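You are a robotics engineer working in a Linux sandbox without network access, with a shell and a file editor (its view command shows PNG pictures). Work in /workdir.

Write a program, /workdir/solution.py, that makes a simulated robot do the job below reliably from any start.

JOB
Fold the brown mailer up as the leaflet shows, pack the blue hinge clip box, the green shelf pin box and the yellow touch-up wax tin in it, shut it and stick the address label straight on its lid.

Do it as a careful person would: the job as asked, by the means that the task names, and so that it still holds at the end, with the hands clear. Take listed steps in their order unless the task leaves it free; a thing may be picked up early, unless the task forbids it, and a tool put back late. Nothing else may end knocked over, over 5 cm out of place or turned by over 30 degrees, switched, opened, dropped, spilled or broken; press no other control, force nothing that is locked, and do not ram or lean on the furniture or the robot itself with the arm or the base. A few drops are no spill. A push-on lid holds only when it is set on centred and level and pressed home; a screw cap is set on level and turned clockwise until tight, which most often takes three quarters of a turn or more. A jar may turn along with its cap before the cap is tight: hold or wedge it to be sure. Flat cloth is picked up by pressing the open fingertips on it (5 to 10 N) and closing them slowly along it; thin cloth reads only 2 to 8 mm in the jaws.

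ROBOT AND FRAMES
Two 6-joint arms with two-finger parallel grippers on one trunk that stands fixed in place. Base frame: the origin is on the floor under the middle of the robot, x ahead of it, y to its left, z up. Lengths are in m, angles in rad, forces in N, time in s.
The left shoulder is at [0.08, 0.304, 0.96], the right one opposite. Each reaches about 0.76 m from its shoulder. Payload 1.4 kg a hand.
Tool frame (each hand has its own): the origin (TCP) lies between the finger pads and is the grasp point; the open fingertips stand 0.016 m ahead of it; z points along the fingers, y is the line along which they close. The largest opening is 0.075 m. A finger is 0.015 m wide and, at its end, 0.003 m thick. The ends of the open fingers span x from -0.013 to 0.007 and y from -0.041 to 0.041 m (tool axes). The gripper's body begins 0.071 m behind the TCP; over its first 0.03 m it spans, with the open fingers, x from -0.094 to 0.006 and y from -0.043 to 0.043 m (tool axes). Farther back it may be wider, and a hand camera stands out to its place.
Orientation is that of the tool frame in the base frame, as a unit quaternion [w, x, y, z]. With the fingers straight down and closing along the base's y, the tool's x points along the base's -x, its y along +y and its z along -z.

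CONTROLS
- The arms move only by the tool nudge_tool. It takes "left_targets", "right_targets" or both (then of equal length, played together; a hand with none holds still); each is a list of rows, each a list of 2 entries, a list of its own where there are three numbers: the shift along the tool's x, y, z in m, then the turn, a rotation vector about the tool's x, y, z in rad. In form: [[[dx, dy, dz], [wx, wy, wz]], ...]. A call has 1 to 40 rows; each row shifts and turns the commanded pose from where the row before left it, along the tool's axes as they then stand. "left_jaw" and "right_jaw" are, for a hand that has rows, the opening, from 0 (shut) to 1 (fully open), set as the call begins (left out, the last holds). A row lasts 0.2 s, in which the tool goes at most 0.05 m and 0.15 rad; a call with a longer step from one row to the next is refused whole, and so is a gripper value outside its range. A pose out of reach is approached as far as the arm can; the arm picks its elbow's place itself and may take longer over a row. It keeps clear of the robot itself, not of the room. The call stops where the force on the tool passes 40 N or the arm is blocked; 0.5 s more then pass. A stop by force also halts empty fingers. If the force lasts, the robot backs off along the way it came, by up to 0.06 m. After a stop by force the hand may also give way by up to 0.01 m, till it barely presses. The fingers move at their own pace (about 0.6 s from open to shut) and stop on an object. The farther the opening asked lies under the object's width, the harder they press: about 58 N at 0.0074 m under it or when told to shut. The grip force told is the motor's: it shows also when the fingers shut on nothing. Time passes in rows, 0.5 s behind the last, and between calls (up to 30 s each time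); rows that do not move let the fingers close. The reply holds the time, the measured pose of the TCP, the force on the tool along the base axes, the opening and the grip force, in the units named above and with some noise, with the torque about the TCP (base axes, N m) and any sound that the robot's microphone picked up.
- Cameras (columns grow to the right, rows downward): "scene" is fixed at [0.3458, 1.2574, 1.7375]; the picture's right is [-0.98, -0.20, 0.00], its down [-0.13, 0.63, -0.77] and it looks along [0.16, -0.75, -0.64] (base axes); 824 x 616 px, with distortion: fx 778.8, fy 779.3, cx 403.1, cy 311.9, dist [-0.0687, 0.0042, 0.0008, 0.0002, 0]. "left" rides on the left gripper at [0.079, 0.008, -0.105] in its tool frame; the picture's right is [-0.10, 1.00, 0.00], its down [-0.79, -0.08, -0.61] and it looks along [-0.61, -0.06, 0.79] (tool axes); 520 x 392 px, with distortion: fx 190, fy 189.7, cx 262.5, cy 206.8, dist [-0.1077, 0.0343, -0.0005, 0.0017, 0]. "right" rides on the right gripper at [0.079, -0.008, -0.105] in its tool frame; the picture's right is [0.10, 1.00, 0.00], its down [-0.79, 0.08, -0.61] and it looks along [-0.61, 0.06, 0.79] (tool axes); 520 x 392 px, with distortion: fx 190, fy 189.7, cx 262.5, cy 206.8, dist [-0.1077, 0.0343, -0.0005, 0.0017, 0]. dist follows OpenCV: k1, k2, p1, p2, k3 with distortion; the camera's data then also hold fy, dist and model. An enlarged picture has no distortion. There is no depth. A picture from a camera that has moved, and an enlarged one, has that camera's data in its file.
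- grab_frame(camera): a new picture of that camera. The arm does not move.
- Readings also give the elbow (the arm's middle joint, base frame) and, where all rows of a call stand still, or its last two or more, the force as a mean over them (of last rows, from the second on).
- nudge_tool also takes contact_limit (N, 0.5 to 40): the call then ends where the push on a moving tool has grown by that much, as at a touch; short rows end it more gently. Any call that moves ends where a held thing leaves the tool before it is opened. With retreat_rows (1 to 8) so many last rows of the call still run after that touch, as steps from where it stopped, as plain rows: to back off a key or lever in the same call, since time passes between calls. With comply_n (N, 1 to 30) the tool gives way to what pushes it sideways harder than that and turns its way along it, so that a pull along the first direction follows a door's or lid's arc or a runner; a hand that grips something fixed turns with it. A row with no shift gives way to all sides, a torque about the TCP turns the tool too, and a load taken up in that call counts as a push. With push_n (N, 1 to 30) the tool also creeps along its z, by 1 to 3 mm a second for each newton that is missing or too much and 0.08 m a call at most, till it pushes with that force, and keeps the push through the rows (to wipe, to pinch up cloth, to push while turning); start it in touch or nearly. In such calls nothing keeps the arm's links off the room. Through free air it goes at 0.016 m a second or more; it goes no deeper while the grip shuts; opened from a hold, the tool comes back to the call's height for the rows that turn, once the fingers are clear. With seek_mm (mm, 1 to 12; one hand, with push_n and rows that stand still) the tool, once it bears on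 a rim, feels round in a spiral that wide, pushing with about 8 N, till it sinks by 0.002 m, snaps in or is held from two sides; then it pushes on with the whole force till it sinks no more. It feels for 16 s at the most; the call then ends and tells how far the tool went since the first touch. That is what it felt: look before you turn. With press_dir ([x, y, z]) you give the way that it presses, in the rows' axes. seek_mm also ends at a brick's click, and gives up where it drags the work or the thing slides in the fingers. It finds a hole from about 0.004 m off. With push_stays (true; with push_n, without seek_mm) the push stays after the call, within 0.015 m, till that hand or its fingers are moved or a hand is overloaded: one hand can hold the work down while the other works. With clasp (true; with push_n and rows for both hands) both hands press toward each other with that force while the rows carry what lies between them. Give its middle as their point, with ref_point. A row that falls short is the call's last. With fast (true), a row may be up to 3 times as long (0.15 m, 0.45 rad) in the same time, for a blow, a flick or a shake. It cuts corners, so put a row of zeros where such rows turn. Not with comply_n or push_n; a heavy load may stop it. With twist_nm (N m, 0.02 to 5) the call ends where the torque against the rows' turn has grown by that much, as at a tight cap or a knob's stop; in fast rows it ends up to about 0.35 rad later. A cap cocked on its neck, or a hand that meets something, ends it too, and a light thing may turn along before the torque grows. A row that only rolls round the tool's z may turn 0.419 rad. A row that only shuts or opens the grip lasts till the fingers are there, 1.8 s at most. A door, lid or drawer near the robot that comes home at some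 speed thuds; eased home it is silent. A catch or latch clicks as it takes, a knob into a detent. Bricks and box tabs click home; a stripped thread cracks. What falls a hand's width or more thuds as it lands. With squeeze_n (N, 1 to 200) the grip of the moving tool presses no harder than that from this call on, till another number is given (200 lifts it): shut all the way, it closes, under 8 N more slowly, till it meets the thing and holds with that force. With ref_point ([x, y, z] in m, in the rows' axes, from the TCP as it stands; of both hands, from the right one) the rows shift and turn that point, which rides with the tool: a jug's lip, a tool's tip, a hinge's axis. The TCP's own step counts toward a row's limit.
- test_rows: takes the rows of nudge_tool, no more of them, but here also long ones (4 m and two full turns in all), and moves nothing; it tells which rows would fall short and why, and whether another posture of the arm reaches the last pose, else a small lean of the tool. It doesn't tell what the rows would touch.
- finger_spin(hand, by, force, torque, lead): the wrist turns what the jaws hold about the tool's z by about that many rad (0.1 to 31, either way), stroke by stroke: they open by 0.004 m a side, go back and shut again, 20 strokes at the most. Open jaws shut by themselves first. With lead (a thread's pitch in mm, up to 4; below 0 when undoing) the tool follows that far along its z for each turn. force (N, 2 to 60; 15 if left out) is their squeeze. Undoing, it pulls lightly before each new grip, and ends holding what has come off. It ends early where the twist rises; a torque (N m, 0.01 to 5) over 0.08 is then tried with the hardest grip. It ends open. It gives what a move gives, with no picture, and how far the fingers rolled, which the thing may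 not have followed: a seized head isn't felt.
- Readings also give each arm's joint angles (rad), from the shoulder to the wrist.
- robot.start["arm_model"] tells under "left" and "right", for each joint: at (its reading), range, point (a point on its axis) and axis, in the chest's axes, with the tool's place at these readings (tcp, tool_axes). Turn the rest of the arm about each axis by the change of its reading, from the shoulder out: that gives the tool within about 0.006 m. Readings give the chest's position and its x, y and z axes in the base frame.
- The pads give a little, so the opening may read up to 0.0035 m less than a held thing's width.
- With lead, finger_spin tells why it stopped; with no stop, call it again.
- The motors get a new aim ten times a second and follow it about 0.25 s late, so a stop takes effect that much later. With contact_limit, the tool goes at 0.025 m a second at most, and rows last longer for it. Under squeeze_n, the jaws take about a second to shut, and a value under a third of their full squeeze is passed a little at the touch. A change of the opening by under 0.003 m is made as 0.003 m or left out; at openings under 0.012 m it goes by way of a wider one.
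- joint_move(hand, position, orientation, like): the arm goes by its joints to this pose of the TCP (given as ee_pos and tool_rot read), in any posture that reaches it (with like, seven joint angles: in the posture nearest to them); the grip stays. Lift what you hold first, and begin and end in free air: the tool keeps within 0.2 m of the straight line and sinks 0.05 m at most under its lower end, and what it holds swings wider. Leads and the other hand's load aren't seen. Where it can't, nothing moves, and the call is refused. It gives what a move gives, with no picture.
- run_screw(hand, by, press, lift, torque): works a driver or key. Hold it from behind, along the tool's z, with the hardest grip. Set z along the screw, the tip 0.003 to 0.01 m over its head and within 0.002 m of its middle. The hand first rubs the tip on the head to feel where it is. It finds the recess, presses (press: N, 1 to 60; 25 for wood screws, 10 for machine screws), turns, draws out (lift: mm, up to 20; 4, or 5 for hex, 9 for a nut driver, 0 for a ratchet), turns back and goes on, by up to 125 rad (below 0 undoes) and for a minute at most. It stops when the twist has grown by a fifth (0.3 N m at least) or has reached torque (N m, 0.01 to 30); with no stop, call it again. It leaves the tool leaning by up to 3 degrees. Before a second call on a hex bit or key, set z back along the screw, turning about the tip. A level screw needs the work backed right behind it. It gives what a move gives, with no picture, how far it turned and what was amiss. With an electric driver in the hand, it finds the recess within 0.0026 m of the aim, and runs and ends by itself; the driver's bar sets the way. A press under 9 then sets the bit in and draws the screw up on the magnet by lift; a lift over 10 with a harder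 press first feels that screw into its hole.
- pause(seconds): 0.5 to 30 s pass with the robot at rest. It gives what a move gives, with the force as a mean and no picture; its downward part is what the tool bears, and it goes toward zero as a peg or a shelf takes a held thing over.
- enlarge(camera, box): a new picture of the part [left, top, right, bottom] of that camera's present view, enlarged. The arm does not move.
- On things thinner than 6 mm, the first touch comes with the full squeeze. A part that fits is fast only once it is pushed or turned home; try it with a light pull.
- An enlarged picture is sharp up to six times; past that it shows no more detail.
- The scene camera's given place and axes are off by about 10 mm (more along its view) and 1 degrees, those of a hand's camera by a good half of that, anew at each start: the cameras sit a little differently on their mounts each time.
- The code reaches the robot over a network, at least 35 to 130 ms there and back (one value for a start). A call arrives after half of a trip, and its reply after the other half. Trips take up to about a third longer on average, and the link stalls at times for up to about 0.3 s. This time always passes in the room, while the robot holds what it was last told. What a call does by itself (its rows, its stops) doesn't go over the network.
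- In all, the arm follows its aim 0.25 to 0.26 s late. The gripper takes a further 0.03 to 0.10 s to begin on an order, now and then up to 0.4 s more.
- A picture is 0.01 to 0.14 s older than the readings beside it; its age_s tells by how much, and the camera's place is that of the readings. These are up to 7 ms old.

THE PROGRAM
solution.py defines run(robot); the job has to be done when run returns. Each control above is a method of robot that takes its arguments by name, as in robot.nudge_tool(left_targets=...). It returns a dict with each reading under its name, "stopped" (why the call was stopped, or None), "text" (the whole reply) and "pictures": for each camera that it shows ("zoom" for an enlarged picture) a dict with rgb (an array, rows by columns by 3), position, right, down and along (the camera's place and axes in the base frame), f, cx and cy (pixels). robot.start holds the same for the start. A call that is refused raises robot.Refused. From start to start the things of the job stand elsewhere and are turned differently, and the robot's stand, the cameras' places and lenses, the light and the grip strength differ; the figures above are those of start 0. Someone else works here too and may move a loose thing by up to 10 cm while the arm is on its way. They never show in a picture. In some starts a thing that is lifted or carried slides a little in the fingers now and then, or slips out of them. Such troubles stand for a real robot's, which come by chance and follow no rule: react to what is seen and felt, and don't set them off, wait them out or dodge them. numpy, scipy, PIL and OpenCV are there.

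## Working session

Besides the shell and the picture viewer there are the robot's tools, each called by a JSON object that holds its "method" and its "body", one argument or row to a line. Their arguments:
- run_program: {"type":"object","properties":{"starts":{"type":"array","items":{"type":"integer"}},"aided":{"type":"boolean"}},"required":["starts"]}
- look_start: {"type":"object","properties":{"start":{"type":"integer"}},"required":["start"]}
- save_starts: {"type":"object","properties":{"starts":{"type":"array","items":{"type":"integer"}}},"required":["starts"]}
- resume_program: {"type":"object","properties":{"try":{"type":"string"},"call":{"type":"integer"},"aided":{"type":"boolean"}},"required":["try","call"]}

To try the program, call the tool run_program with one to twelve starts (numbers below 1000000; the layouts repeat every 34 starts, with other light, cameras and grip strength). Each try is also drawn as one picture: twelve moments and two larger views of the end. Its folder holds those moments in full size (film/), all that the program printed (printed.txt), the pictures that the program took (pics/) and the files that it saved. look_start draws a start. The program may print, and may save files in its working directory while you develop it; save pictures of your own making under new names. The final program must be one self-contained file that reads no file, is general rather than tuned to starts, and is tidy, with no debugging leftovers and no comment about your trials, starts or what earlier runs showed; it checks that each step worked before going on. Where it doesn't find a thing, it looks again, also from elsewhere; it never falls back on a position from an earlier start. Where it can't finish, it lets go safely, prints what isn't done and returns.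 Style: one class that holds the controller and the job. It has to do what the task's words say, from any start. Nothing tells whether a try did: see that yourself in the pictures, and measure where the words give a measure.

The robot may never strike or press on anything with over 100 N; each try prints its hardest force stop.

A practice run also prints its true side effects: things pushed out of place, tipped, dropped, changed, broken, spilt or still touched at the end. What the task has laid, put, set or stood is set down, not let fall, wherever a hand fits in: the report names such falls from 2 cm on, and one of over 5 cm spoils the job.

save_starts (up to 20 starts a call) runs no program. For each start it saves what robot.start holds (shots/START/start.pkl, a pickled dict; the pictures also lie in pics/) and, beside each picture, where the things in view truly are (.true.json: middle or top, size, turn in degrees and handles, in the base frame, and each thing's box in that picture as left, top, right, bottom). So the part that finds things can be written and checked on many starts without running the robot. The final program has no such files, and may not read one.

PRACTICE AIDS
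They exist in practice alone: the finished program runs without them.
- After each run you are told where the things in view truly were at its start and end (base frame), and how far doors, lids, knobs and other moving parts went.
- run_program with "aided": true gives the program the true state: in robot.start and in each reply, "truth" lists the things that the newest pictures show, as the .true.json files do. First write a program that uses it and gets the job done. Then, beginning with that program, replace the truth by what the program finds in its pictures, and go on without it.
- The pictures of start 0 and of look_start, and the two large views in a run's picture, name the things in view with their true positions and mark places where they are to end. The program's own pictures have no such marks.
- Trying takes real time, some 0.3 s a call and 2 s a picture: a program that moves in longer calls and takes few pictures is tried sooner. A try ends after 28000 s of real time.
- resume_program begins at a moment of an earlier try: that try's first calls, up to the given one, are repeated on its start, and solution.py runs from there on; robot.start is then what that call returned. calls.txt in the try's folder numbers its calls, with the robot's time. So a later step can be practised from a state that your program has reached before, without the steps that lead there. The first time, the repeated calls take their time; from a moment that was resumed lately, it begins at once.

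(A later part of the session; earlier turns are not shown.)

```bash
cd /workdir; cat src/e_fold.py
```

```text
    # ------------------------------------------------------------ sliding the mailer

    def upright(self, hand, p, force=(0, 0, 0)):
        return self.within_reach(hand, tip_at(p, axes(-UP, [-1, 0, 0]))), np.array(force, float)

    def drag(self, points, goal, press=9):
        """Presses a fingertip of each hand on the given point of the card and moves both till the box is at the goal."""
        def at(hand, box, z, force=(0, 0, 0)):
            return self.upright(hand, apply(box, [*points[hand], z]), force)
        self.go({h: [at(h, self.box, 0.1), at(h, self.box, 0.015)] for h in HANDS}, jaws={h: 0 for h in HANDS})
        turn, shift = wrap(heading_of(goal) - heading_of(self.box)), goal[:3, 3] - self.box[:3, 3]
        stages = [pose(turn_z(turn * u) @ self.box[:3, :3], self.box[:3, 3] + shift * u) for u in np.linspace(0, 1, 6)]
        paths = {}
        for h in HANDS:
            pulls = [0.52 * press * unit(apply(b, [*points[h], 0]) - apply(a, [*points[h], 0]) + 1e-9)
                     for a, b in zip(stages, stages[1:])]
            paths[h] = [at(h, self.box, CARD, -UP * press), at(h, self.box, CARD, pulls[0] - UP * press)]
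            paths[h] += [at(h, box, CARD, pull - UP * press) for box, pull in zip(stages[1:], pulls)]
        if self.go(paths, speed=0.07, still=1):
            self.settle(HANDS, 7, 2, 0.006, (1, 1, 0))
        tips = np.array([apply(self.true_pose(h), TIP)[:2] for h in HANDS])
        turn = np.angle(complex(*(tips[0] - tips[1])) / complex(*(points['left'] - points['right'])), deg=True)
        self.box = on_bench(*tips.mean(0), turn)
        for h in HANDS: self.log('dragged', h)
        self.go({h: [at(h, self.box, z) for z in (CARD, 0.02, 0.13)] for h in HANDS}, still=1)

    def bring_blank(self, goal):
        """Drags the flat blank to the goal, turning it by an eighth of a turn at the most in one go."""
        for _ in range(9):
            far, turn = gap(self.box, goal)
            if far < 0.012 and turn < 0.05:
                return
            stop = between(self.box, goal, min(1, 0.8 / turn))
            across = between(self.box, stop, 0.5)[1, :2]
            self.drag({hand: -0.1 * SIDE[hand] * across for hand in HANDS}, stop)
            self.watch()
        raise Unfinished('the blank does not slide to its place')

    # ------------------------------------------------------------ folding

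    def spot(self, hand, out, y, z, toward=0, tilt=0, roll=0, force=(0, 0, 0)):
        """A fingertip's pose and force in the box frame, X counted toward the hand's own side.

        The fingers lean by tilt, inward at toward 0 and to the back at 90. Roll swings the camera outward.
        """
        flip = np.array([SIDE[hand], 1, 1])
        camera = turn_z(roll) @ [0, -1, 0] if np.isscalar(roll) else np.array(roll)
        R = axes(lean(180 - toward, tilt) * flip, camera * flip)
        return self.within_reach(hand, self.box @ tip_at(flip * [out, y, z], R)), self.box[:3, :3] @ (flip * force)

    def tip(self, hand):
        return apply(inverse(self.box) @ self.true_pose(hand), TIP) * [SIDE[hand], 1, 1]

    def lookout(self, hand):
        if self.angles['left outer wall'] > 80:
            return self.spot(hand, 0.21, -0.01, 0.18, 15, 20, 25)
        return self.spot(hand, 0.13, -0.03, 0.16, 20, 22, 30)

    def shifted(self, hand, place, out=0.0, y=0.0, z=0.0):
        M = place[0] if isinstance(place, tuple) else place
        return self.within_reach(hand, pose(p=self.box[:3, :3] @ [SIDE[hand] * out, y, z]) @ M)

    def backed(self, hand, by):
        return self.arms[hand].aim @ pose(p=[0, 0, -by])

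    def pressing(self, hand, out, y, toward, tilt, roll, force=(0, 0, -16)):
        """The way down to the card and the press that holds it on the bench."""
        z = CARD + 0.004 * cos_sin(tilt)[1]
        return [self.spot(hand, out, y, z + 0.012, toward, tilt, roll), self.spot(hand, out, y, z, toward, tilt, roll),
                self.spot(hand, out, y, z, toward, tilt, roll, force)]

    def unpress(self, hand):
        """Takes a pressing hand off the card; the jaws part a little, since the card may cling to their tips."""
        self.go({hand: [self.arms[hand].aim, self.backed(hand, 0.008)]}, speed=0.05)
        self.go({hand: [self.backed(hand, 0.003)]}, jaws={hand: 0.15}, still=1)

    def lift_rim(self, hand, crease, outward, width, angle, push, attitude, dwell=0, fade=0.6):
        """Presses the outer finger's pad against the rim of a flap that lies flat, and carries it up by friction."""
        crease, outward, half = np.array(crease), np.array(outward), self.arms[hand].jaw * OPENING / 2

        def at(r, z, inward=0.0, up=0.0):
            M, force = self.spot(hand, *(crease + r * outward), z, *attitude, force=(*(-inward * outward), up))
            return M @ pose(p=[0, half * np.sign(M[2, 1]), 0]), force

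        def pad():
            M = inverse(self.box) @ self.true_pose(hand)
            p = apply(M, TIP - [0, half * np.sign(M[2, 1]), 0])
            return (p[:2] * [SIDE[hand], 1] - crease) @ outward, p[2]
        self.go({hand: [at(width + 0.009, 0.012)]}, speed=0.1)
        self.go({hand: [at(width + 0.007, 0, 0, -2.5)]}, speed=0.05)
        z = np.clip(pad()[1], -0.003, 0.001)
        self.go({hand: [at(width, z, 3, -2.5), at(width, z, push + 1, -2)]}, speed=0.03)
        self.log(f'rim {np.multiply(pad(), 1e3).round(1)}', hand)
        if pad()[0] < width - 0.012:
            self.go({hand: [at(width + 0.009, 0.003)]}, speed=0.05)
            return
        radius = np.clip(pad()[0], width - 0.006, width + 0.006)
        self.go({hand: [at(radius * c, z + radius * s, push * (1 - fade * s), c - (1 - fade / 1.2) * push * s)
                        for c, s in map(cos_sin, np.linspace(0, angle, 7)[1:])]}, speed=0.05, still=dwell)
        self.log(f'lifted {np.multiply(pad(), 1e3).round(1)}', hand)
        c, s = cos_sin(angle)
        self.go({hand: [at(radius * c + 0.002, z + radius * s), at(width + 0.006, z + radius * s + 0.005)]}, speed=0.1)
        self.log('left', hand)

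    def hold_down(self, hand, out, y, attitude):
        path = self.pressing(hand, out, y, *attitude)
        if self.arms[hand].force.any():
            if gap(self.arms[hand].aim, path[-1][0])[0] < 0.012 and gap(self.arms[hand].aim, path[-1][0])[1] < 0.15:
                return
            self.leave(hand)
        self.go({hand: [self.shifted(hand, path[0], z=0.06)]}, jaws={hand: 0})
        self.go({hand: path}, speed=0.1)

    def fold_wall(self, wall):
        """Stands the front or the back wall up: by its left ear at first, then by pushing it far over."""
        ear, pushes = f'left {wall.split()[0]} ear', 0
        for _ in range(12):
            angle = self.angles[wall]
            if angle > 85.5 - 4 * max(pushes - 1, 0):
                return
            if angle < 25 and self.angles[ear] < 11:
                self.lift_ear(wall)
            else:
                self.hold_down('right', *WALL_HOLDS[wall])
                if angle < 40 or self.angles[ear] > 6:
                    self.raise_wall(wall, ear)
                else:
                    (self.push_back_wall if wall == 'back wall' else self.push_front_wall)()
                    pushes += 1
            self.park('left')
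            self.watch({wall: (0, 110), ear: (-10, 50)}, ['left'])
        raise Unfinished(f'the {wall} does not stand')

    def lift_ear(self, wall):
        """Gives the wall's left ear a first bend, so that a finger can get under it."""
        hand, way = 'left', 1 if wall == 'back wall' else -1
        self.hold_down('right', -0.005, 0.02 * way, (-15, 25, 50) if way > 0 else (20, 25, 70))
        self.go({hand: [self.spot(hand, 0.16, 0.08 * way, 0.05, 0, 13, 0)]}, jaws={hand: 0.5})
        self.lift_rim(hand, (EAR_X, 0.08 * way), (1, 0), 0.0523, 48, 5, (0, 13, 0), 3)
        self.go({hand: [self.spot(hand, 0.17, 0.08 * way, 0.07, 0, 13, 0)]})

    def ear_grip(self, hand, wall, angle, ear, slant):
        """The pose in which the jaws pinch the wall's ear at these fold angles, slanting toward the wall's crease."""
        flip, way = np.array([SIDE[hand], 1, 1]), -1 if wall == 'front wall' else 1
        (c, s), (ce, se), (cs, ss) = cos_sin(angle), cos_sin(ear), cos_sin(slant)
        radial = np.array([0, way * c, s])
        outward = np.array([ce, -way * s * se, c * se])
        R = axes(-(cs * outward + ss * radial) * flip, way * (ss * outward - cs * radial) * flip)
        p = np.array([EAR_X, way * WALL_Y, CARD / 2]) + 0.031 * radial + 0.035 * outward
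        return self.box @ tip_at(p * flip, R, np.array([-0.002, 0, 0.006]))

    def pinches(self, hand):
        """Whether there is card between the shut jaws."""
        return self.reading[f'{hand}_gripper_width'] > 0.001

    def follow(self, hand, poses, **options):
        """Goes through the poses, taking the path up again where loose card has slipped in the jaws."""
        if not self.go({hand: poses}, **options):
            self.go({hand: poses[-1:]}, **options)

    def raise_wall(self, wall, ear):
        """Takes the ear between the jaws, turns the wall up by it and bends the ear back into the wall's plane."""
        hand, angle, (*stages, rest) = 'left', self.angles[wall], WALL_STAGES[wall]
        if angle > 25:
            stages = [(angle, self.angles[ear] + 5, rest[2])] + [s for s in stages if s[0] > 80]
        grip = self.ear_grip(hand, wall, *stages[0])
        before = grip @ pose(p=[0, 0, -0.04]) if angle > 25 else self.shifted(hand, grip, 0.048)
        self.go({hand: [self.shifted(hand, before, 0.012, 0, 0.04)]}, jaws={hand: 0.3})
        self.go({hand: [before]}, speed=0.1)
        self.go({hand: [grip]}, speed=0.06)
        self.go({}, jaws={hand: 0}, still=6, squeeze_n=20)
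        for a, b in zip(stages, stages[1:]):
            self.follow(hand, [self.ear_grip(hand, wall, *u) for u in np.linspace(a, b, 5)[1:]])
        self.wait(9)
        self.log('dwelt', hand)
        self.follow(hand, [self.ear_grip(hand, wall, *u) for u in np.linspace(stages[-1], rest, 4)[1:]])
        self.go({}, jaws={hand: 0.35}, still=2, squeeze_n=200)
        self.go({hand: [self.backed(hand, 0.04), self.shifted(hand, self.backed(hand, 0.04), z=0.04),
                        self.spot(hand, 0.18, -0.03, 0.14, 10, 25, 10)]})
        self.angles.update({wall: 52, ear: 0})

    def overbend(self, hand, at, start, angle, stiffness, dwell, firm=0):
        """Pushes a flap from its start far beyond where it is to rest, and keeps it there till the crease has set."""
        self.go({hand: [at(a, push=stiffness * min(a - start, 70)) for a in np.linspace(start, angle, 13)[1:]]}, speed=0.06)
        self.settle([hand], 110 * stiffness)
        self.log('settled', hand)
        if firm:
            (aim, way), force = at(angle, push=1), self.arms[hand].force[:3]
            self.go({hand: [(aim, force + way * (firm - force @ way))]}, still=1)
        self.wait(dwell)
        self.log('dwelt', hand)
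        self.go({hand: [at(a, push=stiffness * p) for a, p in ((angle - 20, 35), (angle - 45, 7))]}, speed=0.08)

    def push_back_wall(self, angle=150):
        hand, start = 'left', self.angles['back wall']

        def at(a, off=0.0, out=None, push=0.0):
            (c, s), u = cos_sin(a), np.clip((a - 70) / 70, 0, 1)
            y, z = WALL_Y + 0.048 * c + (off + 0.007) * s, CARD / 2 + 0.048 * s - (off + 0.007) * c
            return self.spot(hand, out or 0.082 - 0.012 * u, y, z, -8, 63 - 23 * u, 0, (0, -push * s, push * c))
        first = at(start, 0.012, 0.17)
        self.go({hand: [self.shifted(hand, first, z=z) for z in (0.06, 0)]}, jaws={hand: 0})
        self.go({hand: [at(start, 0.012)]}, speed=0.07)
        self.overbend(hand, at, start, angle, 0.075, 15, 15)
        last = at(88, 0.015, 0.17)
        self.go({hand: [at(88, 0.015), last, self.shifted(hand, last, z=0.07)]})
        self.angles['back wall'] = 85

    def push_front_wall(self, angle=152):
        hand, start = 'left', self.angles['front wall']

        def at(a, off=0.0, push=0.0):
            c, s = cos_sin(a)
            y = WALL_Y + max(0.046 * c + 0.007 * s, 0.0585 * c + 0.003) if a < 90 else WALL_Y + 0.046 * c + 0.007 * s
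            return self.spot(hand, 0.05, -y - off, max(CARD / 2 + 0.046 * s - 0.007 * c, 0.004),
                             *scheduled(FRONT_PUSH, a), (0, push * max(s, c), push * c))
        first = at(start, 0.012)
        self.go({hand: [self.shifted(hand, first, z=0.05)]}, jaws={hand: 0})
        self.go({hand: [first]}, speed=0.1)
        self.log('behind', hand)
        self.overbend(hand, at, start, angle, 0.07, 15, 15)
        last = at(88, 0.015)
        self.go({hand: [last, self.shifted(hand, last, 0.03, 0, 0.06)]})
        self.angles['front wall'] = 85

    def squeeze_flap(self, hand, place, rows, sweep=True):
        """Slides the parted jaws in astride a panel, sweeping its flap along, and squeezes the flap flat to the panel.

        place(past, across, push) is the fingertips' pose so far past the crease and so far to the side it folds to.
        """
        opening = 0.038
        inside = opening / 2 - 0.004
        first = -0.02 - opening / 2 if sweep else inside
        self.go({hand: [self.shifted(hand, place(-0.06, first, 0), z=z) for z in (0.06, 0.009)]}, jaws={hand: opening / OPENING})
        self.go({hand: [place(*u) for u in ((-0.042, first, 0), (-0.038, 0, 0), (-0.025, inside, 1), (-0.005, inside, 2),
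                                            (0.015, inside, 2.5))]}, speed=0.06, still=1)
        self.settle([hand], 6, close=0.003)
        self.log('deep', hand)
        self.go({hand: [place(0.015, 0.004, 1.5)]}, speed=0.02, jaws={hand: 0}, still=rows, squeeze_n=15)
        self.log(f'shut {self.reading[hand + "_gripper_width"]}', hand)
        out = [place(past, inside, 0) for past in (0.005, -0.035, -0.055)]
        self.go({hand: out[:2] + [self.shifted(hand, out[2], z=z) for z in (0.034, 0.07)]}, speed=0.1,
                jaws={hand: opening / OPENING}, squeeze_n=200)

    def squeeze_ear(self, hand, end, rows):
        name, way = f'{hand} {end} ear', 1 if end == 'back' else -1

        def place(past, across, push):
            return self.spot(hand, EAR_X - past, way * (WALL_Y - across), 0.026, 0, *((44, -87) if way > 0 else (38, -82)),
                             (-push, 0, 0))
        self.squeeze_flap(hand, place, rows, self.angles[name] < 40)
        self.angles[name] = 86

    def fold_ears(self, hand):
        for end in ('back', 'front'):
            name, rows = f'{hand} {end} ear', 6
            for _ in range(4):
                if self.angles[name] > 77:
                    break
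                self.hold_down(OTHER[hand], 0.045, 0, (10, 23, 88))
                self.squeeze_ear(hand, end, rows)
                self.park(hand)
                self.watch({name: (-10, 120), f'{end} wall': (50, 100)}, [hand])
                rows += 10
            else:
                raise Unfinished(f'the {name} does not stay in')
        self.park(*HANDS)

    def astride(self, hand, out, z, tilt, slant, force=(0, 0, 0), y=-0.008, half=0.0):
        """A pose whose jaws close across the side wall. The point given lies half outside of their middle."""
        (c, s), (cs, ss) = cos_sin(tilt), cos_sin(slant)
        toward, total = np.degrees(np.arctan2(ss, s * cs)), np.degrees(np.arccos(c * cs))
        return self.spot(hand, out - half * c, y, z + half * s, toward, total, 0, force)

    def lift_side(self, hand):
        self.go({hand: [self.spot(hand, 0.215, 0, 0.1, 0, 13, 0)]}, jaws={hand: 0.5})
        self.lift_rim(hand, ((TOP_X + INNER_X) / 2, 0), (1, 0), 0.06, 62, 7.5, (0, 13, 0), 6, 0.2)
        self.go({hand: [self.spot(hand, 0.225, 0, 0.1, 0, 13, 0)]})

    def raise_side(self, hand, jaw):
        """Takes the inner wall between the jaws and draws the side up by it, so that the outer wall's crease sets."""
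        def at(outer, inner, off=0.0, up=0.0, push=0.0, half=0.0):
            (c, s), (ci, si) = cos_sin(outer), cos_sin(inner)
            return self.astride(hand, OUTER_X + 0.0626 * c + 0.035 * ci + off, CARD / 2 + 0.0626 * s + 0.035 * si + up,
                                90 - inner, 15, (-push * s, 0, 0), -0.02, half)
        wide = jaw * OPENING / 2 - 0.015
        first = (6 + 450 * wide, 44 + 180 * wide)
        self.go({hand: [at(0, 42, 0.062, 0.07, half=wide)]}, jaws={hand: jaw})
        self.go({hand: [at(*u, half=wide) for u in ((0, 42, 0.06, -0.008), (0, 42, 0.02, -0.008), (4, 42, 0, -0.003))]}, speed=0.07)
        self.log('around', hand)
        self.go({hand: [at(*first)]}, jaws={hand: 0}, still=7, squeeze_n=20)
        self.log(f'shut {self.reading[hand + "_gripper_width"]}', hand)
        if self.pinches(hand):
            self.follow(hand, [at(*u, push=2.2) for u in np.linspace(first, (88, 92), 7)[1:]], speed=0.1)
            self.wait(8)
            self.log(f'dwelt {self.reading[hand + "_gripper_width"]}', hand)
            self.follow(hand, [at(*u) for u in np.linspace((88, 92), (56, 66), 4)[1:]], speed=0.1)
        self.go({}, jaws={hand: 0.35}, still=2, squeeze_n=200)
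        self.go({hand: [self.backed(hand, 0.05), self.shifted(hand, self.backed(hand, 0.05), z=0.03)]})

    def roll_side(self, hand):
        """One finger backs the outer wall while the other rolls the inner wall over; then the palm presses its tabs home."""
        opening, face, foot = 0.048, OUTER_X + CARD / 2, 0.09

        def at(out, z, tilt, slant, force=(0, 0, 0), half=opening / 2):
            return self.astride(hand, out, z, tilt, slant, force, np.interp(slant, (25, 50), (-0.008, 0.026)), half)

        def palm(z, rub, push):
            M, force = at(foot, z, 0, 50, (7, 0, -rub), -0.009)
            return M, np.r_[force - UP * push, np.cross(M[:3, :3] @ (PALM_EDGE - TIP), -UP * push)]
        self.go({hand: [at(0.235, 0.15, 45, 10), at(0.235, 0.03, 45, 10)]}, jaws={hand: opening / OPENING})
        self.go({hand: [at(0.19, 0.03, 45, 20, (-1, 0, 0)), at(0.135, 0.042, 45, 36, (-2, 0, 0))]}, speed=0.07)
        self.log('over', hand)
        self.follow(hand, [at(face, 0.04, 45, 42, (-3, 0, -1))], speed=0.05, still=1)
        self.follow(hand, [at(face, *u, (-2.5, 0, -1.5)) for u in ((0.038, 30, 46), (0.036, 15, 49), (0.036, 0, 50))],
                    speed=0.04, still=1)
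        self.log('rolled', hand)
        self.follow(hand, [at(face, 0.03, 0, 50, (0, 0, -1), 0.005)], speed=0.02, jaws={hand: 0}, still=7, squeeze_n=35)
        self.log(f'shut {self.reading[hand + "_gripper_width"]} {self.reading[hand + "_grasp_force"]}', hand)
        self.go({hand: [at(face, 0.03, 0, 50, (6, 0, -1), 0.005)]})
        self.follow(hand, [palm(0.03, 1, 0)], speed=0.02, jaws={hand: 0.24}, still=1, squeeze_n=200)
        self.follow(hand, [palm(0.015, 4, 2)], speed=0.02, still=1)
        self.log('rubbed', hand)
        for push in (8, 14, 19, 22):
            if self.clicks >= 2 or not self.go({hand: [palm(0.013, 3, push)]}, speed=0.02, still=2):
                break
            self.log(f'palm {push}', hand)
        self.follow(hand, [at(face, 0.014, 0, 50, half=0.005)], jaws={hand: 0.4}, still=2)
        self.go({hand: [at(face, 0.08, 0, 45, half=0.005)]}, speed=0.12)

    def seat_tabs(self, hand):
        """Presses on the rolled wall's top, harder and harder, till both of its tabs have clicked home."""
        def at(z, push=0):
            return self.spot(hand, 0.094, 0, z, 0, 5, 85, (0, 0, -push))
        self.go({hand: [at(0.12), at(0.08)]}, jaws={hand: 0.5}, still=1)
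        self.settle([hand], 3, 1)
        for push in (3, 12, 19, 25, 31):
            if self.clicks >= 2 or self.tip(hand)[2] < 0.052 or not self.go({hand: [at(0.063, push)]}, speed=0.03, still=2):
                break
            self.log(f'seat {push}', hand)
        self.go({hand: [at(0.063), at(0.09)]})

    def fold_side(self, hand):
        """Lifts, raises, rolls and seats the side wall, each as its state asks for, till both tabs have clicked."""
        names = [f'{hand} {part}' for part in ('outer wall', 'wall top', 'inner wall')]
        self.clicks = 0
        for attempt in range(12):
            if self.angles[names[0]] > 78:
                self.park(*HANDS)
                self.seat_tabs(hand)
                states = ROLLED_SIDE
            else:
                self.hold_down(OTHER[hand], 0.015, -0.01, (60, 29, 0))
                if self.angles[names[0]] > 33:
                    self.roll_side(hand)
                    states = ROLLED_SIDE + RAISED_SIDE
                else:
                    self.lift_side(hand)
                    self.raise_side(hand, 1 if attempt in (2, 4, 5) else 0.7)
                    states = RAISED_SIDE
            self.park(hand)
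            self.watch(None, [hand], [dict(zip(names, state)) for state in states])
            if self.clicks >= 2 and self.angles[names[0]] > 78:
                self.angles.update({**dict(zip(names, (90, 85, 95))), 'front wall': 89, 'back wall': 89,
                                    f'{hand} front ear': 90, f'{hand} back ear': 90})
                return self.park(*HANDS)
        raise Unfinished(f'the {hand} side wall is not locked')

    def slide(self, goal):
        """Takes the front wall between the jaws and slides the box to the goal."""
        hand = 'left' if goal[1, 3] + self.box[1, 3] > 0 else 'right'

        def at(z):
            return self.spot(hand, 0.045, -WALL_Y - 0.003, z, 0, 12, 90)
        for _ in range(3):
            self.watch()
            if np.less(gap(self.box, goal), (0.012, 0.07)).all():
                return
            beside = self.spot(OTHER[hand], 0.2 + max(0, SIDE[hand] * (goal[1, 3] - self.box[1, 3])), -0.03, 0.18, 20, 22, 30)
            self.go({OTHER[hand]: [beside]})
            self.pinch(hand, [at(0.12), at(0.08)], at(0.036))
            start, path = self.box, []
            for u in np.linspace(0, 1, 5)[1:]:
                self.box = between(start, goal, u)
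                path.append(at(0.036))
            self.follow(hand, path, speed=0.08, still=1)
            self.log('slid', hand)
            self.let_go(hand, [at(0.1)])
            self.park(*HANDS)
        self.watch()

    def leave(self, hand):
        """Takes a hand that holds the box down off it."""
        if self.pinches(hand):
            self.let_go(hand, [])
        else:
            self.unpress(hand)
        self.go({hand: [self.backed(hand, 0.07), self.lookout(hand)]}, still=1)

    def park(self, *hands):
        """Takes the hands to where their cameras overlook the box."""
        for hand in hands:
            if self.arms[hand].force[2] < -10:
                self.leave(hand)
        self.go({hand: [self.lookout(hand)] for hand in hands}, still=1)
        for hand in hands:
            self.anchor(hand)
```

```bash
cd /workdir; cat src/f_shut.py src/g_pack.py
```

```text
    # ------------------------------------------------------------ shutting

    def pinch(self, hand, above, grip, jaw=0.45, squeeze=20):
        """Comes to the grip by way of the poses above it and shuts the jaws. Tells whether they hold card."""
        self.go({hand: above}, jaws={hand: jaw})
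        self.go({hand: [grip]}, speed=0.08)
        self.go({}, jaws={hand: 0}, still=6, squeeze_n=squeeze)
        return self.pinches(hand)

    def let_go(self, hand, away, jaw=0.45):
        self.go({hand: [self.arms[hand].aim]})
        self.go({}, jaws={hand: jaw}, still=2, squeeze_n=200)
        if away:
            self.go({hand: away}, still=1)

    def hold_side(self, hand):
        """Takes the locked side wall between the jaws and presses the box down by it."""
        def at(z, y=-0.02, force=(0, 0, 0)):
            return self.astride(hand, 0.095, z, 0, 38, force, y)
        if self.arms[hand].force[2] > -10:
            self.pinch(hand, [at(0.13, -0.05), at(0.08)], at(0.036), squeeze=40)
            self.go({hand: [at(0.036, force=(0, 0, -13))]})

    def on_lid(self, along, ahead, lid=None):
        """The Y and Z of the point so far along the lid from its crease and so far ahead of it."""
        (cw, sw), lid = cos_sin(self.angles['back wall']), self.angles['lid'] if lid is None else lid
        c, s = cos_sin(self.angles['back wall'] + lid)
        return WALL_Y + WALL_SPAN * cw + along * c - ahead * s, CARD / 2 + WALL_SPAN * sw + along * s + ahead * c

    def fold_wing(self, hand, dwell):
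        """Turns the lid's wing forward between the jaws, then pushes it on with the outer finger till it is nearly flat."""
        name, half = f'{hand} wing', 0.014

        def held(angle, r=0.024):
            c, s = cos_sin(angle)
            return self.spot(hand, WING_X + r * c, *self.on_lid(0.06, r * s), angle, 52, 90 - angle)

        def pushed(angle, push=0.0, off=0.0):
            c, s = cos_sin(angle)
            return self.spot(hand, WING_X + 0.034 * c + (0.002 + off) * s - half,
                             *self.on_lid(0.06, 0.034 * s - (0.002 + off) * c, np.interp(angle, (100, 150), (0, -6))),
                             90, 52, 0, (-push * s, -push * c, 0))
        start = self.angles[name]
        if start < 60:
            above = [self.shifted(hand, held(start, 0.075), z=z) for z in (0.06, 0.015)]
            if not self.pinch(hand, above, held(start), 0.5):
                return self.let_go(hand, above[::-1])
            self.log('pinched', hand)
            self.follow(hand, [held(angle) for angle in np.linspace(start, 92, 7)[1:]])
            self.log('turned', hand)
        else:
            self.go({hand: [self.shifted(hand, pushed(start, 0, 0.008), 0, y, z) for y, z in ((-0.06, 0.04), (-0.04, 0), (0, 0))]},
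                    jaws={hand: 2 * half / OPENING})
        self.follow(hand, [pushed(92, 1)], speed=0.03, jaws={hand: 2 * half / OPENING}, still=2, squeeze_n=200)
        self.overbend(hand, pushed, 92, 157, 0.05, dwell)
        self.go({hand: [pushed(85), self.shifted(hand, pushed(85), 0, -0.05, 0.01)]}, speed=0.1)
        self.angles[name] = 88

    def across_lid(self, hand, y, z, pitch, force=(0, 0, 0), back=0.0):
        """A pose whose jaws close across the lid's far edge. The point given lies so far back of their middle."""
        s, (c, sn) = SIDE[hand], cos_sin(pitch)
        R = rexp([np.radians(pitch), 0, 0]) @ axes(lean(180, 30) * [s, 1, 1], [s, 0, 0])
        M = self.box @ tip_at([s * 0.025, y - back * c, z - back * sn], R)
        return self.within_reach(hand, M), self.box[:3, :3] @ force

    def fold_tuck(self, hand):
        """Turns the tuck flap forward between the jaws, then pushes it on with the upper finger."""
        half, lean = 0.012, 14

        def held(angle, lid, r=0.034, push=0.0):
            c, s = cos_sin(angle)
            return self.across_lid(hand, *self.on_lid(LID_SPAN + r * c, r * s, lid), max(angle + lid, 8), (0, push, 0))

        def pushed(angle, push=0.0):
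            c, s = cos_sin(angle)
            return self.across_lid(hand, *self.on_lid(LID_SPAN + 0.038 * c + 0.002 * s, 0.038 * s - 0.002 * c, lean),
                                   np.interp(angle, (60, 90), (72, 55)), (0, np.interp(angle, (60, 120), (0.1, 0.55)) * push, -push), half)
        start, lid = self.angles['tuck flap'], self.angles['lid']
        if not self.pinch(hand, [held(start, lid, 0.075)], held(start, lid), 0.5, 30):
            return self.let_go(hand, [held(start, lid, 0.075)])
        self.log('pinched', hand)
        self.follow(hand, [held(angle, 0, push=angle / 70) for angle in np.linspace(start, 75, 6)[1:]])
        self.log('turned', hand)
        self.wait(7)
        self.follow(hand, [held(60, lean, 0.038)], speed=0.04, still=1)
        self.log('leant', hand)
        self.follow(hand, [pushed(61, 1.5)], speed=0.02, jaws={hand: 2 * half / OPENING}, still=1, squeeze_n=200)
        self.log('opened', hand)
        for angles in ((70, 80, 90), (100, 110, 115)):
            self.go({hand: [pushed(angle, np.interp(angle, (60, 80, 115), (2, 5, 7.5))) for angle in angles]}, speed=0.04, still=1)
            self.log(f'push {angles[-1]}', hand)
        self.wait(4)
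        self.go({hand: [pushed(100, 2), pushed(65), self.shifted(hand, pushed(60), 0.02, -0.04, 0.02)]}, speed=0.1)
        self.angles.update({'tuck flap': 68, 'lid': 4})

    def close_lid(self, hand, depth=0.014):
        """Carries the lid down with the tuck flap bent far in between the parted jaws, till the flap is in the box."""
        def wedged(lid, depth, push=0.0, turn=0.0, ahead=0.034):
            c, s = cos_sin(lid)
            return self.across_lid(hand, *self.on_lid(LID_SPAN - depth, ahead, lid), np.interp(lid, (16, 68), (12, 42)),
                                   (0, push * s - turn * c, -push * c - turn * s), -self.arms[hand].jaw * OPENING / 2)

        def pressed(lid, pitch, push, half):
            c, s = cos_sin(lid)
            return self.across_lid(hand, *self.on_lid(0.068, -0.002, lid), pitch, (0, -push * c, -push * s), half)

        def lag(lid):
            """How far the fingertip trails its aim along the lid, and round the lid's crease."""
            (c, s), (_, y, z) = cos_sin(lid), self.box[:3, :3].T @ (apply(self.true_pose(hand), TIP) - apply(self.arms[hand].aim, TIP))
            return z * c - y * s, y * c + z * s
        lid, turn = self.angles['lid'], 1.8
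        self.arms[hand].jaw = 0.038 / OPENING
        before = wedged(lid, -0.06, ahead=0.031)
        self.go({hand: [before]}, jaws={hand: 0.038 / OPENING})
        entry = [wedged(lid, -0.03, ahead=0.031), wedged(lid + 5, 0, 3, ahead=0.033)]
        lid = min(lid + 12, 62)
        self.go({hand: entry + [wedged(lid, depth, 5.5)]}, speed=0.05, still=1)
        self.log('wedged', hand)
        if lag(lid)[0] > 0.012:
            self.go({hand: [before]}, speed=0.08)
            return
        for goal, push, opening in ((38, 5, 0.038), (54, 5, 0.042), (68, 3.5, 0.042), (68, 3.5, 0.042), (68, 3.5, 0.042)):
            if goal > lid or (goal == lid and lag(lid)[1] > 0.008):
                turn = np.clip(turn + 250 * (lag(lid)[1] - 0.004), 1.8, 7)
                self.arms[hand].jaw = opening / OPENING
                self.go({hand: [wedged(angle, depth, push, turn) for angle in np.linspace(lid, goal, 3)[1:]]}, speed=0.07,
                        jaws={hand: opening / OPENING}, still=int(goal == lid))
                lid = goal
                self.log(f'moved {turn:.1f}', hand)
        self.go({hand: [pressed(69, 24, 2, 0.022)]}, speed=0.04)
        self.log('over', hand)
        self.go({hand: [pressed(71, 12, 2.5, 0.032)]}, speed=0.02, jaws={hand: 0.064 / OPENING}, still=1)
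        self.log('in', hand)
        self.go({hand: [pressed(80, 10, 5, 0.032), pressed(90, 8, 8, 0.032), pressed(90, 8, 14, 0.032)]}, speed=0.04, still=2)
        self.log('down', hand)
        self.wait(10)
        self.go({hand: [pressed(90, 8, 0, 0.032), self.shifted(hand, pressed(90, 8, 0, 0.032), z=0.09)]}, speed=0.1)

    # ------------------------------------------------------------ handling the items

    def leeway(self, hand, M):
        """How far the joints stay off their limits at this pose, and the arm off the robot's body, in rad or dm."""
        model = self.arms[hand].model
        q, error = solve_joints(model, M, model.at)
        places = forward(model, q)[2]
        balls = ((places[3], 0.108), (places[4], 0.114), (apply(M, [0.087, 0, -0.118]), 0.07), (apply(M, [-0.09, 0, -0.08]), 0.11))
        return -1 if error > 0.001 else min(
            *(q - model.limits[:, 0] - 0.08), *(model.limits[:, 1] - 0.08 - q), q[2] - STRAIGHTEST,
            *(10 * (np.linalg.norm(np.maximum(p[::2] - BODY_CORNER, 0)) - radius) for p, radius in balls))

    def reachable(self, hand, M):
        return self.leeway(hand, M) > 0

    def bearing(self, hand, M):
        x, y, _ = M[:3, 3] - self.arms[hand].model.points[0]
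        return np.degrees(np.arctan2(y, x))

    def overlook(self, hand, x, y, height=0.24):
        """Takes a picture of the bench round this place from well above it."""
        heading = self.bearing(hand, pose(p=[x, y, 0]))
        self.go({hand: [self.within_reach(hand, tip_at([x, y, BENCH + height], axes(-UP, turn_z(heading) @ [-1, 0, 0])))]},
                jaws={hand: 1}, still=2)
        return self.look(hand)

    def sight_item(self, item, views, near=None):
        """Takes up the item's place from the view that shows it best. Tells whether one does."""
        best = max((locate_item(view, item, near) for view in views), key=lambda f: (f.score - 0.4) * min(f.pixels, 50))
        if best.score > 0.42:
            self.places[item.name] = best.pose
        return best.score > 0.42

    def search_item(self, item):
        for x, y in ITEM_LOOKOUTS:
            if self.sight_item(item, [self.overlook('left', x, y)]):
                return
        raise Unfinished(f'the {item.name} is not to be seen')

    def item_grip(self, place, tilt, up=0.0):
        """The hand's pose to hold an item that lies at this place, with the fingers leant along its length."""
        return place @ tip_at([0.007 * cos_sin(tilt)[1], 0, 0.0065 + up], axes(lean(0, tilt), [-1, 0, 0]))

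    def can_grip(self, item, place, tilt):
        """Whether the left hand gets to the item at this place without meeting the others or the standing box."""
        blocks = [(self.places[other.name], np.array(other.size) * [0.5, 0.5, 1])
                  for other in ITEMS if other is not item and other.name in self.places]
        if self.angles['back wall'] > 45:
            blocks += [(self.box, (0.1, 0.06, 0.062)), (self.box @ pose(p=[0, 0.06, 0]), (0.14, 0.012, 0.225))]
        M = self.item_grip(place, tilt)
        return all(np.linalg.norm(np.maximum(np.abs(apply(inverse(frame) @ M, middle)) - half, 0)) > radius
                   for frame, half in blocks for *middle, radius in HAND_BALLS) and all(
            self.reachable('left', self.item_grip(place, tilt, up)) for up in (0, 0.05))

    def grip_choices(self, item, tilts, place=None):
        """The item's place, turned the way that the fingers are to lean, and their tilt, for each grip in reach."""
        place = self.places[item.name] if place is None else place
        bearing = self.bearing('left', place)
        turn = wrap(heading_of(place) - bearing, 180)
        turns = (0, 30, -30, 70, -70) if item.round else (turn, wrap(turn + 180))
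        choices = [(on_bench(*place[:2, 3], bearing + turn), tilt) for tilt in tilts for turn in turns]
        return [choice for choice in choices if self.can_grip(item, *choice)]

    def pick_up(self, item, tilts):
        """Comes down on the item, looking again on the way, and lifts it. Tells the tilt, or None if it is not held."""
        hand, heights = 'left', [0.09, 0.035]
        for _ in range(6):
            choices = self.grip_choices(item, tilts)
            if not choices:
                return None
            place, tilt = choices[0]
            if not heights:
                break
            if gap(self.arms[hand].aim, self.item_grip(place, tilt, 0.09))[0] > 0.07:
                self.rise(hand, 0.11)
            self.go({hand: [self.within_reach(hand, self.item_grip(place, tilt, heights.pop(0)))]}, jaws={hand: 1}, still=2)
            self.refind(item)
            if np.linalg.norm(self.places[item.name][:3, 3] - place[:3, 3]) > 0.025:
                heights = [0.09, 0.035]
        if self.descend(hand, [self.item_grip(place, tilt, up) for up in (0.022, 0.001)]) is None:
            return None
        self.log('around', hand)
        self.go({}, jaws={hand: 0}, still=7, squeeze_n=12)
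        self.carrying = self.holds(item)
        self.log(f'width {self.reading["left_gripper_width"]}', hand)
        if not self.carrying:
            self.go({}, jaws={hand: 1}, still=3, squeeze_n=200)
        self.go({hand: [self.item_grip(place, tilt, 0.03)]}, speed=0.08)
        return tilt if self.holds(item) else None

    def holds(self, item):
        return -0.006 < self.reading['left_gripper_width'] - item.size[1] < 0.003

    def height(self, hand):
        return apply(self.arms[hand].aim, TIP)[2] - BENCH

    def rise(self, hand, height):
        """Takes the fingertips straight up to this height, if they are lower."""
        lack = height - self.height(hand)
        if lack > 0.005:
            self.go({hand: [self.shifted(hand, self.arms[hand].aim, z=lack)]})

    def release(self, item, room):
        self.carrying = False
        self.go({}, jaws={'left': (item.size[1] + room) / OPENING}, still=3, squeeze_n=200)

    def free_spots(self, item, tilt):
        """The places on the bench that fingers at this tilt reach, the nearest ones that are in nobody's way first."""
        spots = PLAN[cv2.erode(np.uint8(self.wood), cv2.getStructuringElement(cv2.MORPH_ELLIPSE, (11, 11))) > 0]
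        far = np.linalg.norm((spots - self.arms['left'].model.points[0])[:, :2], axis=1)
        spots = spots[(spots[:, 0] > self.plan.route[0][0, 3] - 0.06) & (spots[:, 0] < 0.62) & (spots[:, 1] > 0.15)
                      & (far < 0.53 + 0.25 * cos_sin(tilt)[1])]
        room = np.minimum(room_left(spots, self.plan) - item.radius, self.apart(item, spots))
        way = np.linalg.norm(spots - self.places[item.name][:3, 3], axis=1)
        return spots[np.argsort(way + 20 * np.maximum(0.018 - room, 0))][:300]

    def apart(self, item, spots):
        """How much room the item would leave to the other ones at each of these spots."""
        return np.min([np.linalg.norm(spots - self.places[other.name][:3, 3], axis=1) - item.radius - other.radius
                       for other in ITEMS if other is not item], 0)

    def free_place(self, item, tilt):
        """Where to put the item that is held at this tilt, so that it can be gripped for packing."""
        for spot in self.free_spots(item, min(tilt, item.tilts[0])):
            for turn in (0, 25, -25):
                place = on_bench(*spot[:2], self.bearing('left', pose(p=spot)) + turn)
                if self.can_grip(item, place, tilt) and self.can_grip(item, place, item.tilts[0]):
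                    return place
        return self.places[item.name]

    def draw(self, item, press=6):
        """Presses the fingertips on an item that can't be gripped where it lies, and drags it to where it can."""
        hand, start = 'left', self.places[item.name]
        bearing, near = self.bearing(hand, start), min(self.apart(item, start[None, :3, 3])[0], 0) - 0.001
        goals = (spot for spot in self.free_spots(item, -10) if self.grip_choices(item, ASIDE_TILTS, pose(start[:3, :3], spot))
                 and self.apart(item, np.linspace(start[:3, 3], spot, 12)).min() > near)
        for goal in goals:
            for tilt, roll in ((20, 0), (35, 0), (0, 75), (0, -75)):
                R = axes(lean(bearing, tilt), turn_z(bearing + roll) @ [-1, 0, 0])
                first, last = (tip_at(p + UP * item.size[2], R) for p in (start[:3, 3], goal))
                if self.reachable(hand, first) and self.reachable(hand, last):
                    force = press * (0.4 * unit(goal - start[:3, 3] + 1e-6) - UP)
                    self.rise(hand, 0.11)
                    self.go({hand: [self.shifted(hand, first, z=z) for z in (0.08, 0.015)]}, jaws={hand: 0})
                    self.go({hand: [first, (first, -press * UP), (first, force), (last, force), last]}, speed=0.06, still=1)
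                    self.places[item.name] = pose(start[:3, :3], goal)
                    return
        raise Unfinished(f'the {item.name} is out of reach')

    def set_aside(self, item):
        """One try to move the item to a free place."""
        if not self.grip_choices(item, ASIDE_TILTS):
            self.draw(item)
        elif (tilt := self.pick_up(item, ASIDE_TILTS)) is not None:
            self.put_down(item, self.free_place(item, tilt), tilt)
        self.rise('left', 0.09)
        self.refind(item)

    def put_down(self, item, place, tilt):
        self.go({'left': [self.item_grip(place, tilt, max(0.03, self.height('left') - 0.007))]}, speed=0.15)
        if self.holds(item):
            self.go({'left': [(self.item_grip(place, tilt), -2 * UP)]}, speed=0.06, still=1)
            self.places[item.name] = place
        self.release(item, OPENING)

    def refind(self, item):
        if not self.sight_item(item, [self.look('left')], self.places[item.name][:3, 3]):
            self.search_item(item)
        self.ilog(item)

    def look_in(self):
        hand = 'left'
        self.go({hand: [self.spot(hand, -0.015, -0.03, 0.15, 0, 0, 88)]}, jaws={hand: 0}, still=2)
        return self.look(hand)

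    def descend(self, hand, aims):
        """Goes from aim to aim, making up at each for what the soft joints leave. None if something is in the way."""
        trim = np.zeros(3)
        for aim in aims:
            for _ in range(3):
                moved = self.go({hand: [pose(p=trim) @ aim]}, speed=0.06, still=1)
                off = apply(aim, TIP) - apply(self.true_pose(hand), TIP)
                print('     off', fm(self.box[:3,:3].T@off*1e3), 'trim', fm(self.box[:3,:3].T@trim*1e3))
                if not moved or off[2] < -0.007 or off[2] + trim[2] < -0.009:
                    return None
                if np.linalg.norm(off) < 0.002:
                    break
                trim = np.clip(trim + 0.7 * off, -0.012, 0.012)
        return trim

    def put_in(self, item, tilt):
        """Lowers the item that is held into the first of its berths that is free, and lets go."""
        def at(x, y, z):
            return self.item_grip(self.box @ pose(turn_z(90), [x, y, CARD]), tilt, z)
        hand, (x, y, *_) = 'left', item.berths[0]
        if not self.go({hand: [at(-0.23, -0.025, 0.035), at(-0.19, -0.025, 0.085)]}, speed=0.15, still=1):
            return
        self.watch()
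        self.go({hand: [at(x, y - 0.02, 0.085), at(x, y - 0.004, 0.074)]}, speed=0.12, still=1)
        self.track(cameras=[hand])
        for x, y, floor, *end in item.berths:
            if not self.holds(item):
                return
            trim = self.descend(hand, [at(x, y, z) for z in (0.068, 0.048, 0.027) if z > floor + 0.02]
                                + [at(x, y, floor + 0.005)])
            self.log('down', hand)
            if trim is not None:
                break
            self.rise(hand, 0.08)
        else:
            return self.rise(hand, 0.1)
        path = [at(*end, floor)]
        self.go({hand: [pose(p=trim) @ M for M in (at(*end, floor + 0.004), path[0])]}, speed=0.03, still=2)
        self.log('set', hand)
        self.release(item, 0.005)
        if item.shove:
            finger = TIP + [0, item.size[1] / 2 + 0.0025, 0]
            rolled = tip_at(apply(path[0], finger), rexp(self.box[:3, 1] * -0.3) @ path[0][:3, :3], finger)
            path += [self.shifted(hand, rolled, 0, 0, 0.002), self.shifted(hand, rolled, -item.shove - 0.0025, 0, 0.002),
                     self.shifted(hand, rolled, 0.005 - item.shove, 0, 0.004)]
        path += [self.shifted(hand, path[-1], 0, -0.004, 0.03), self.shifted(hand, path[-1], 0, -0.012, 0.085)]
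        self.go({hand: [pose(p=trim) @ M for M in path[1:]]}, speed=0.05)
```

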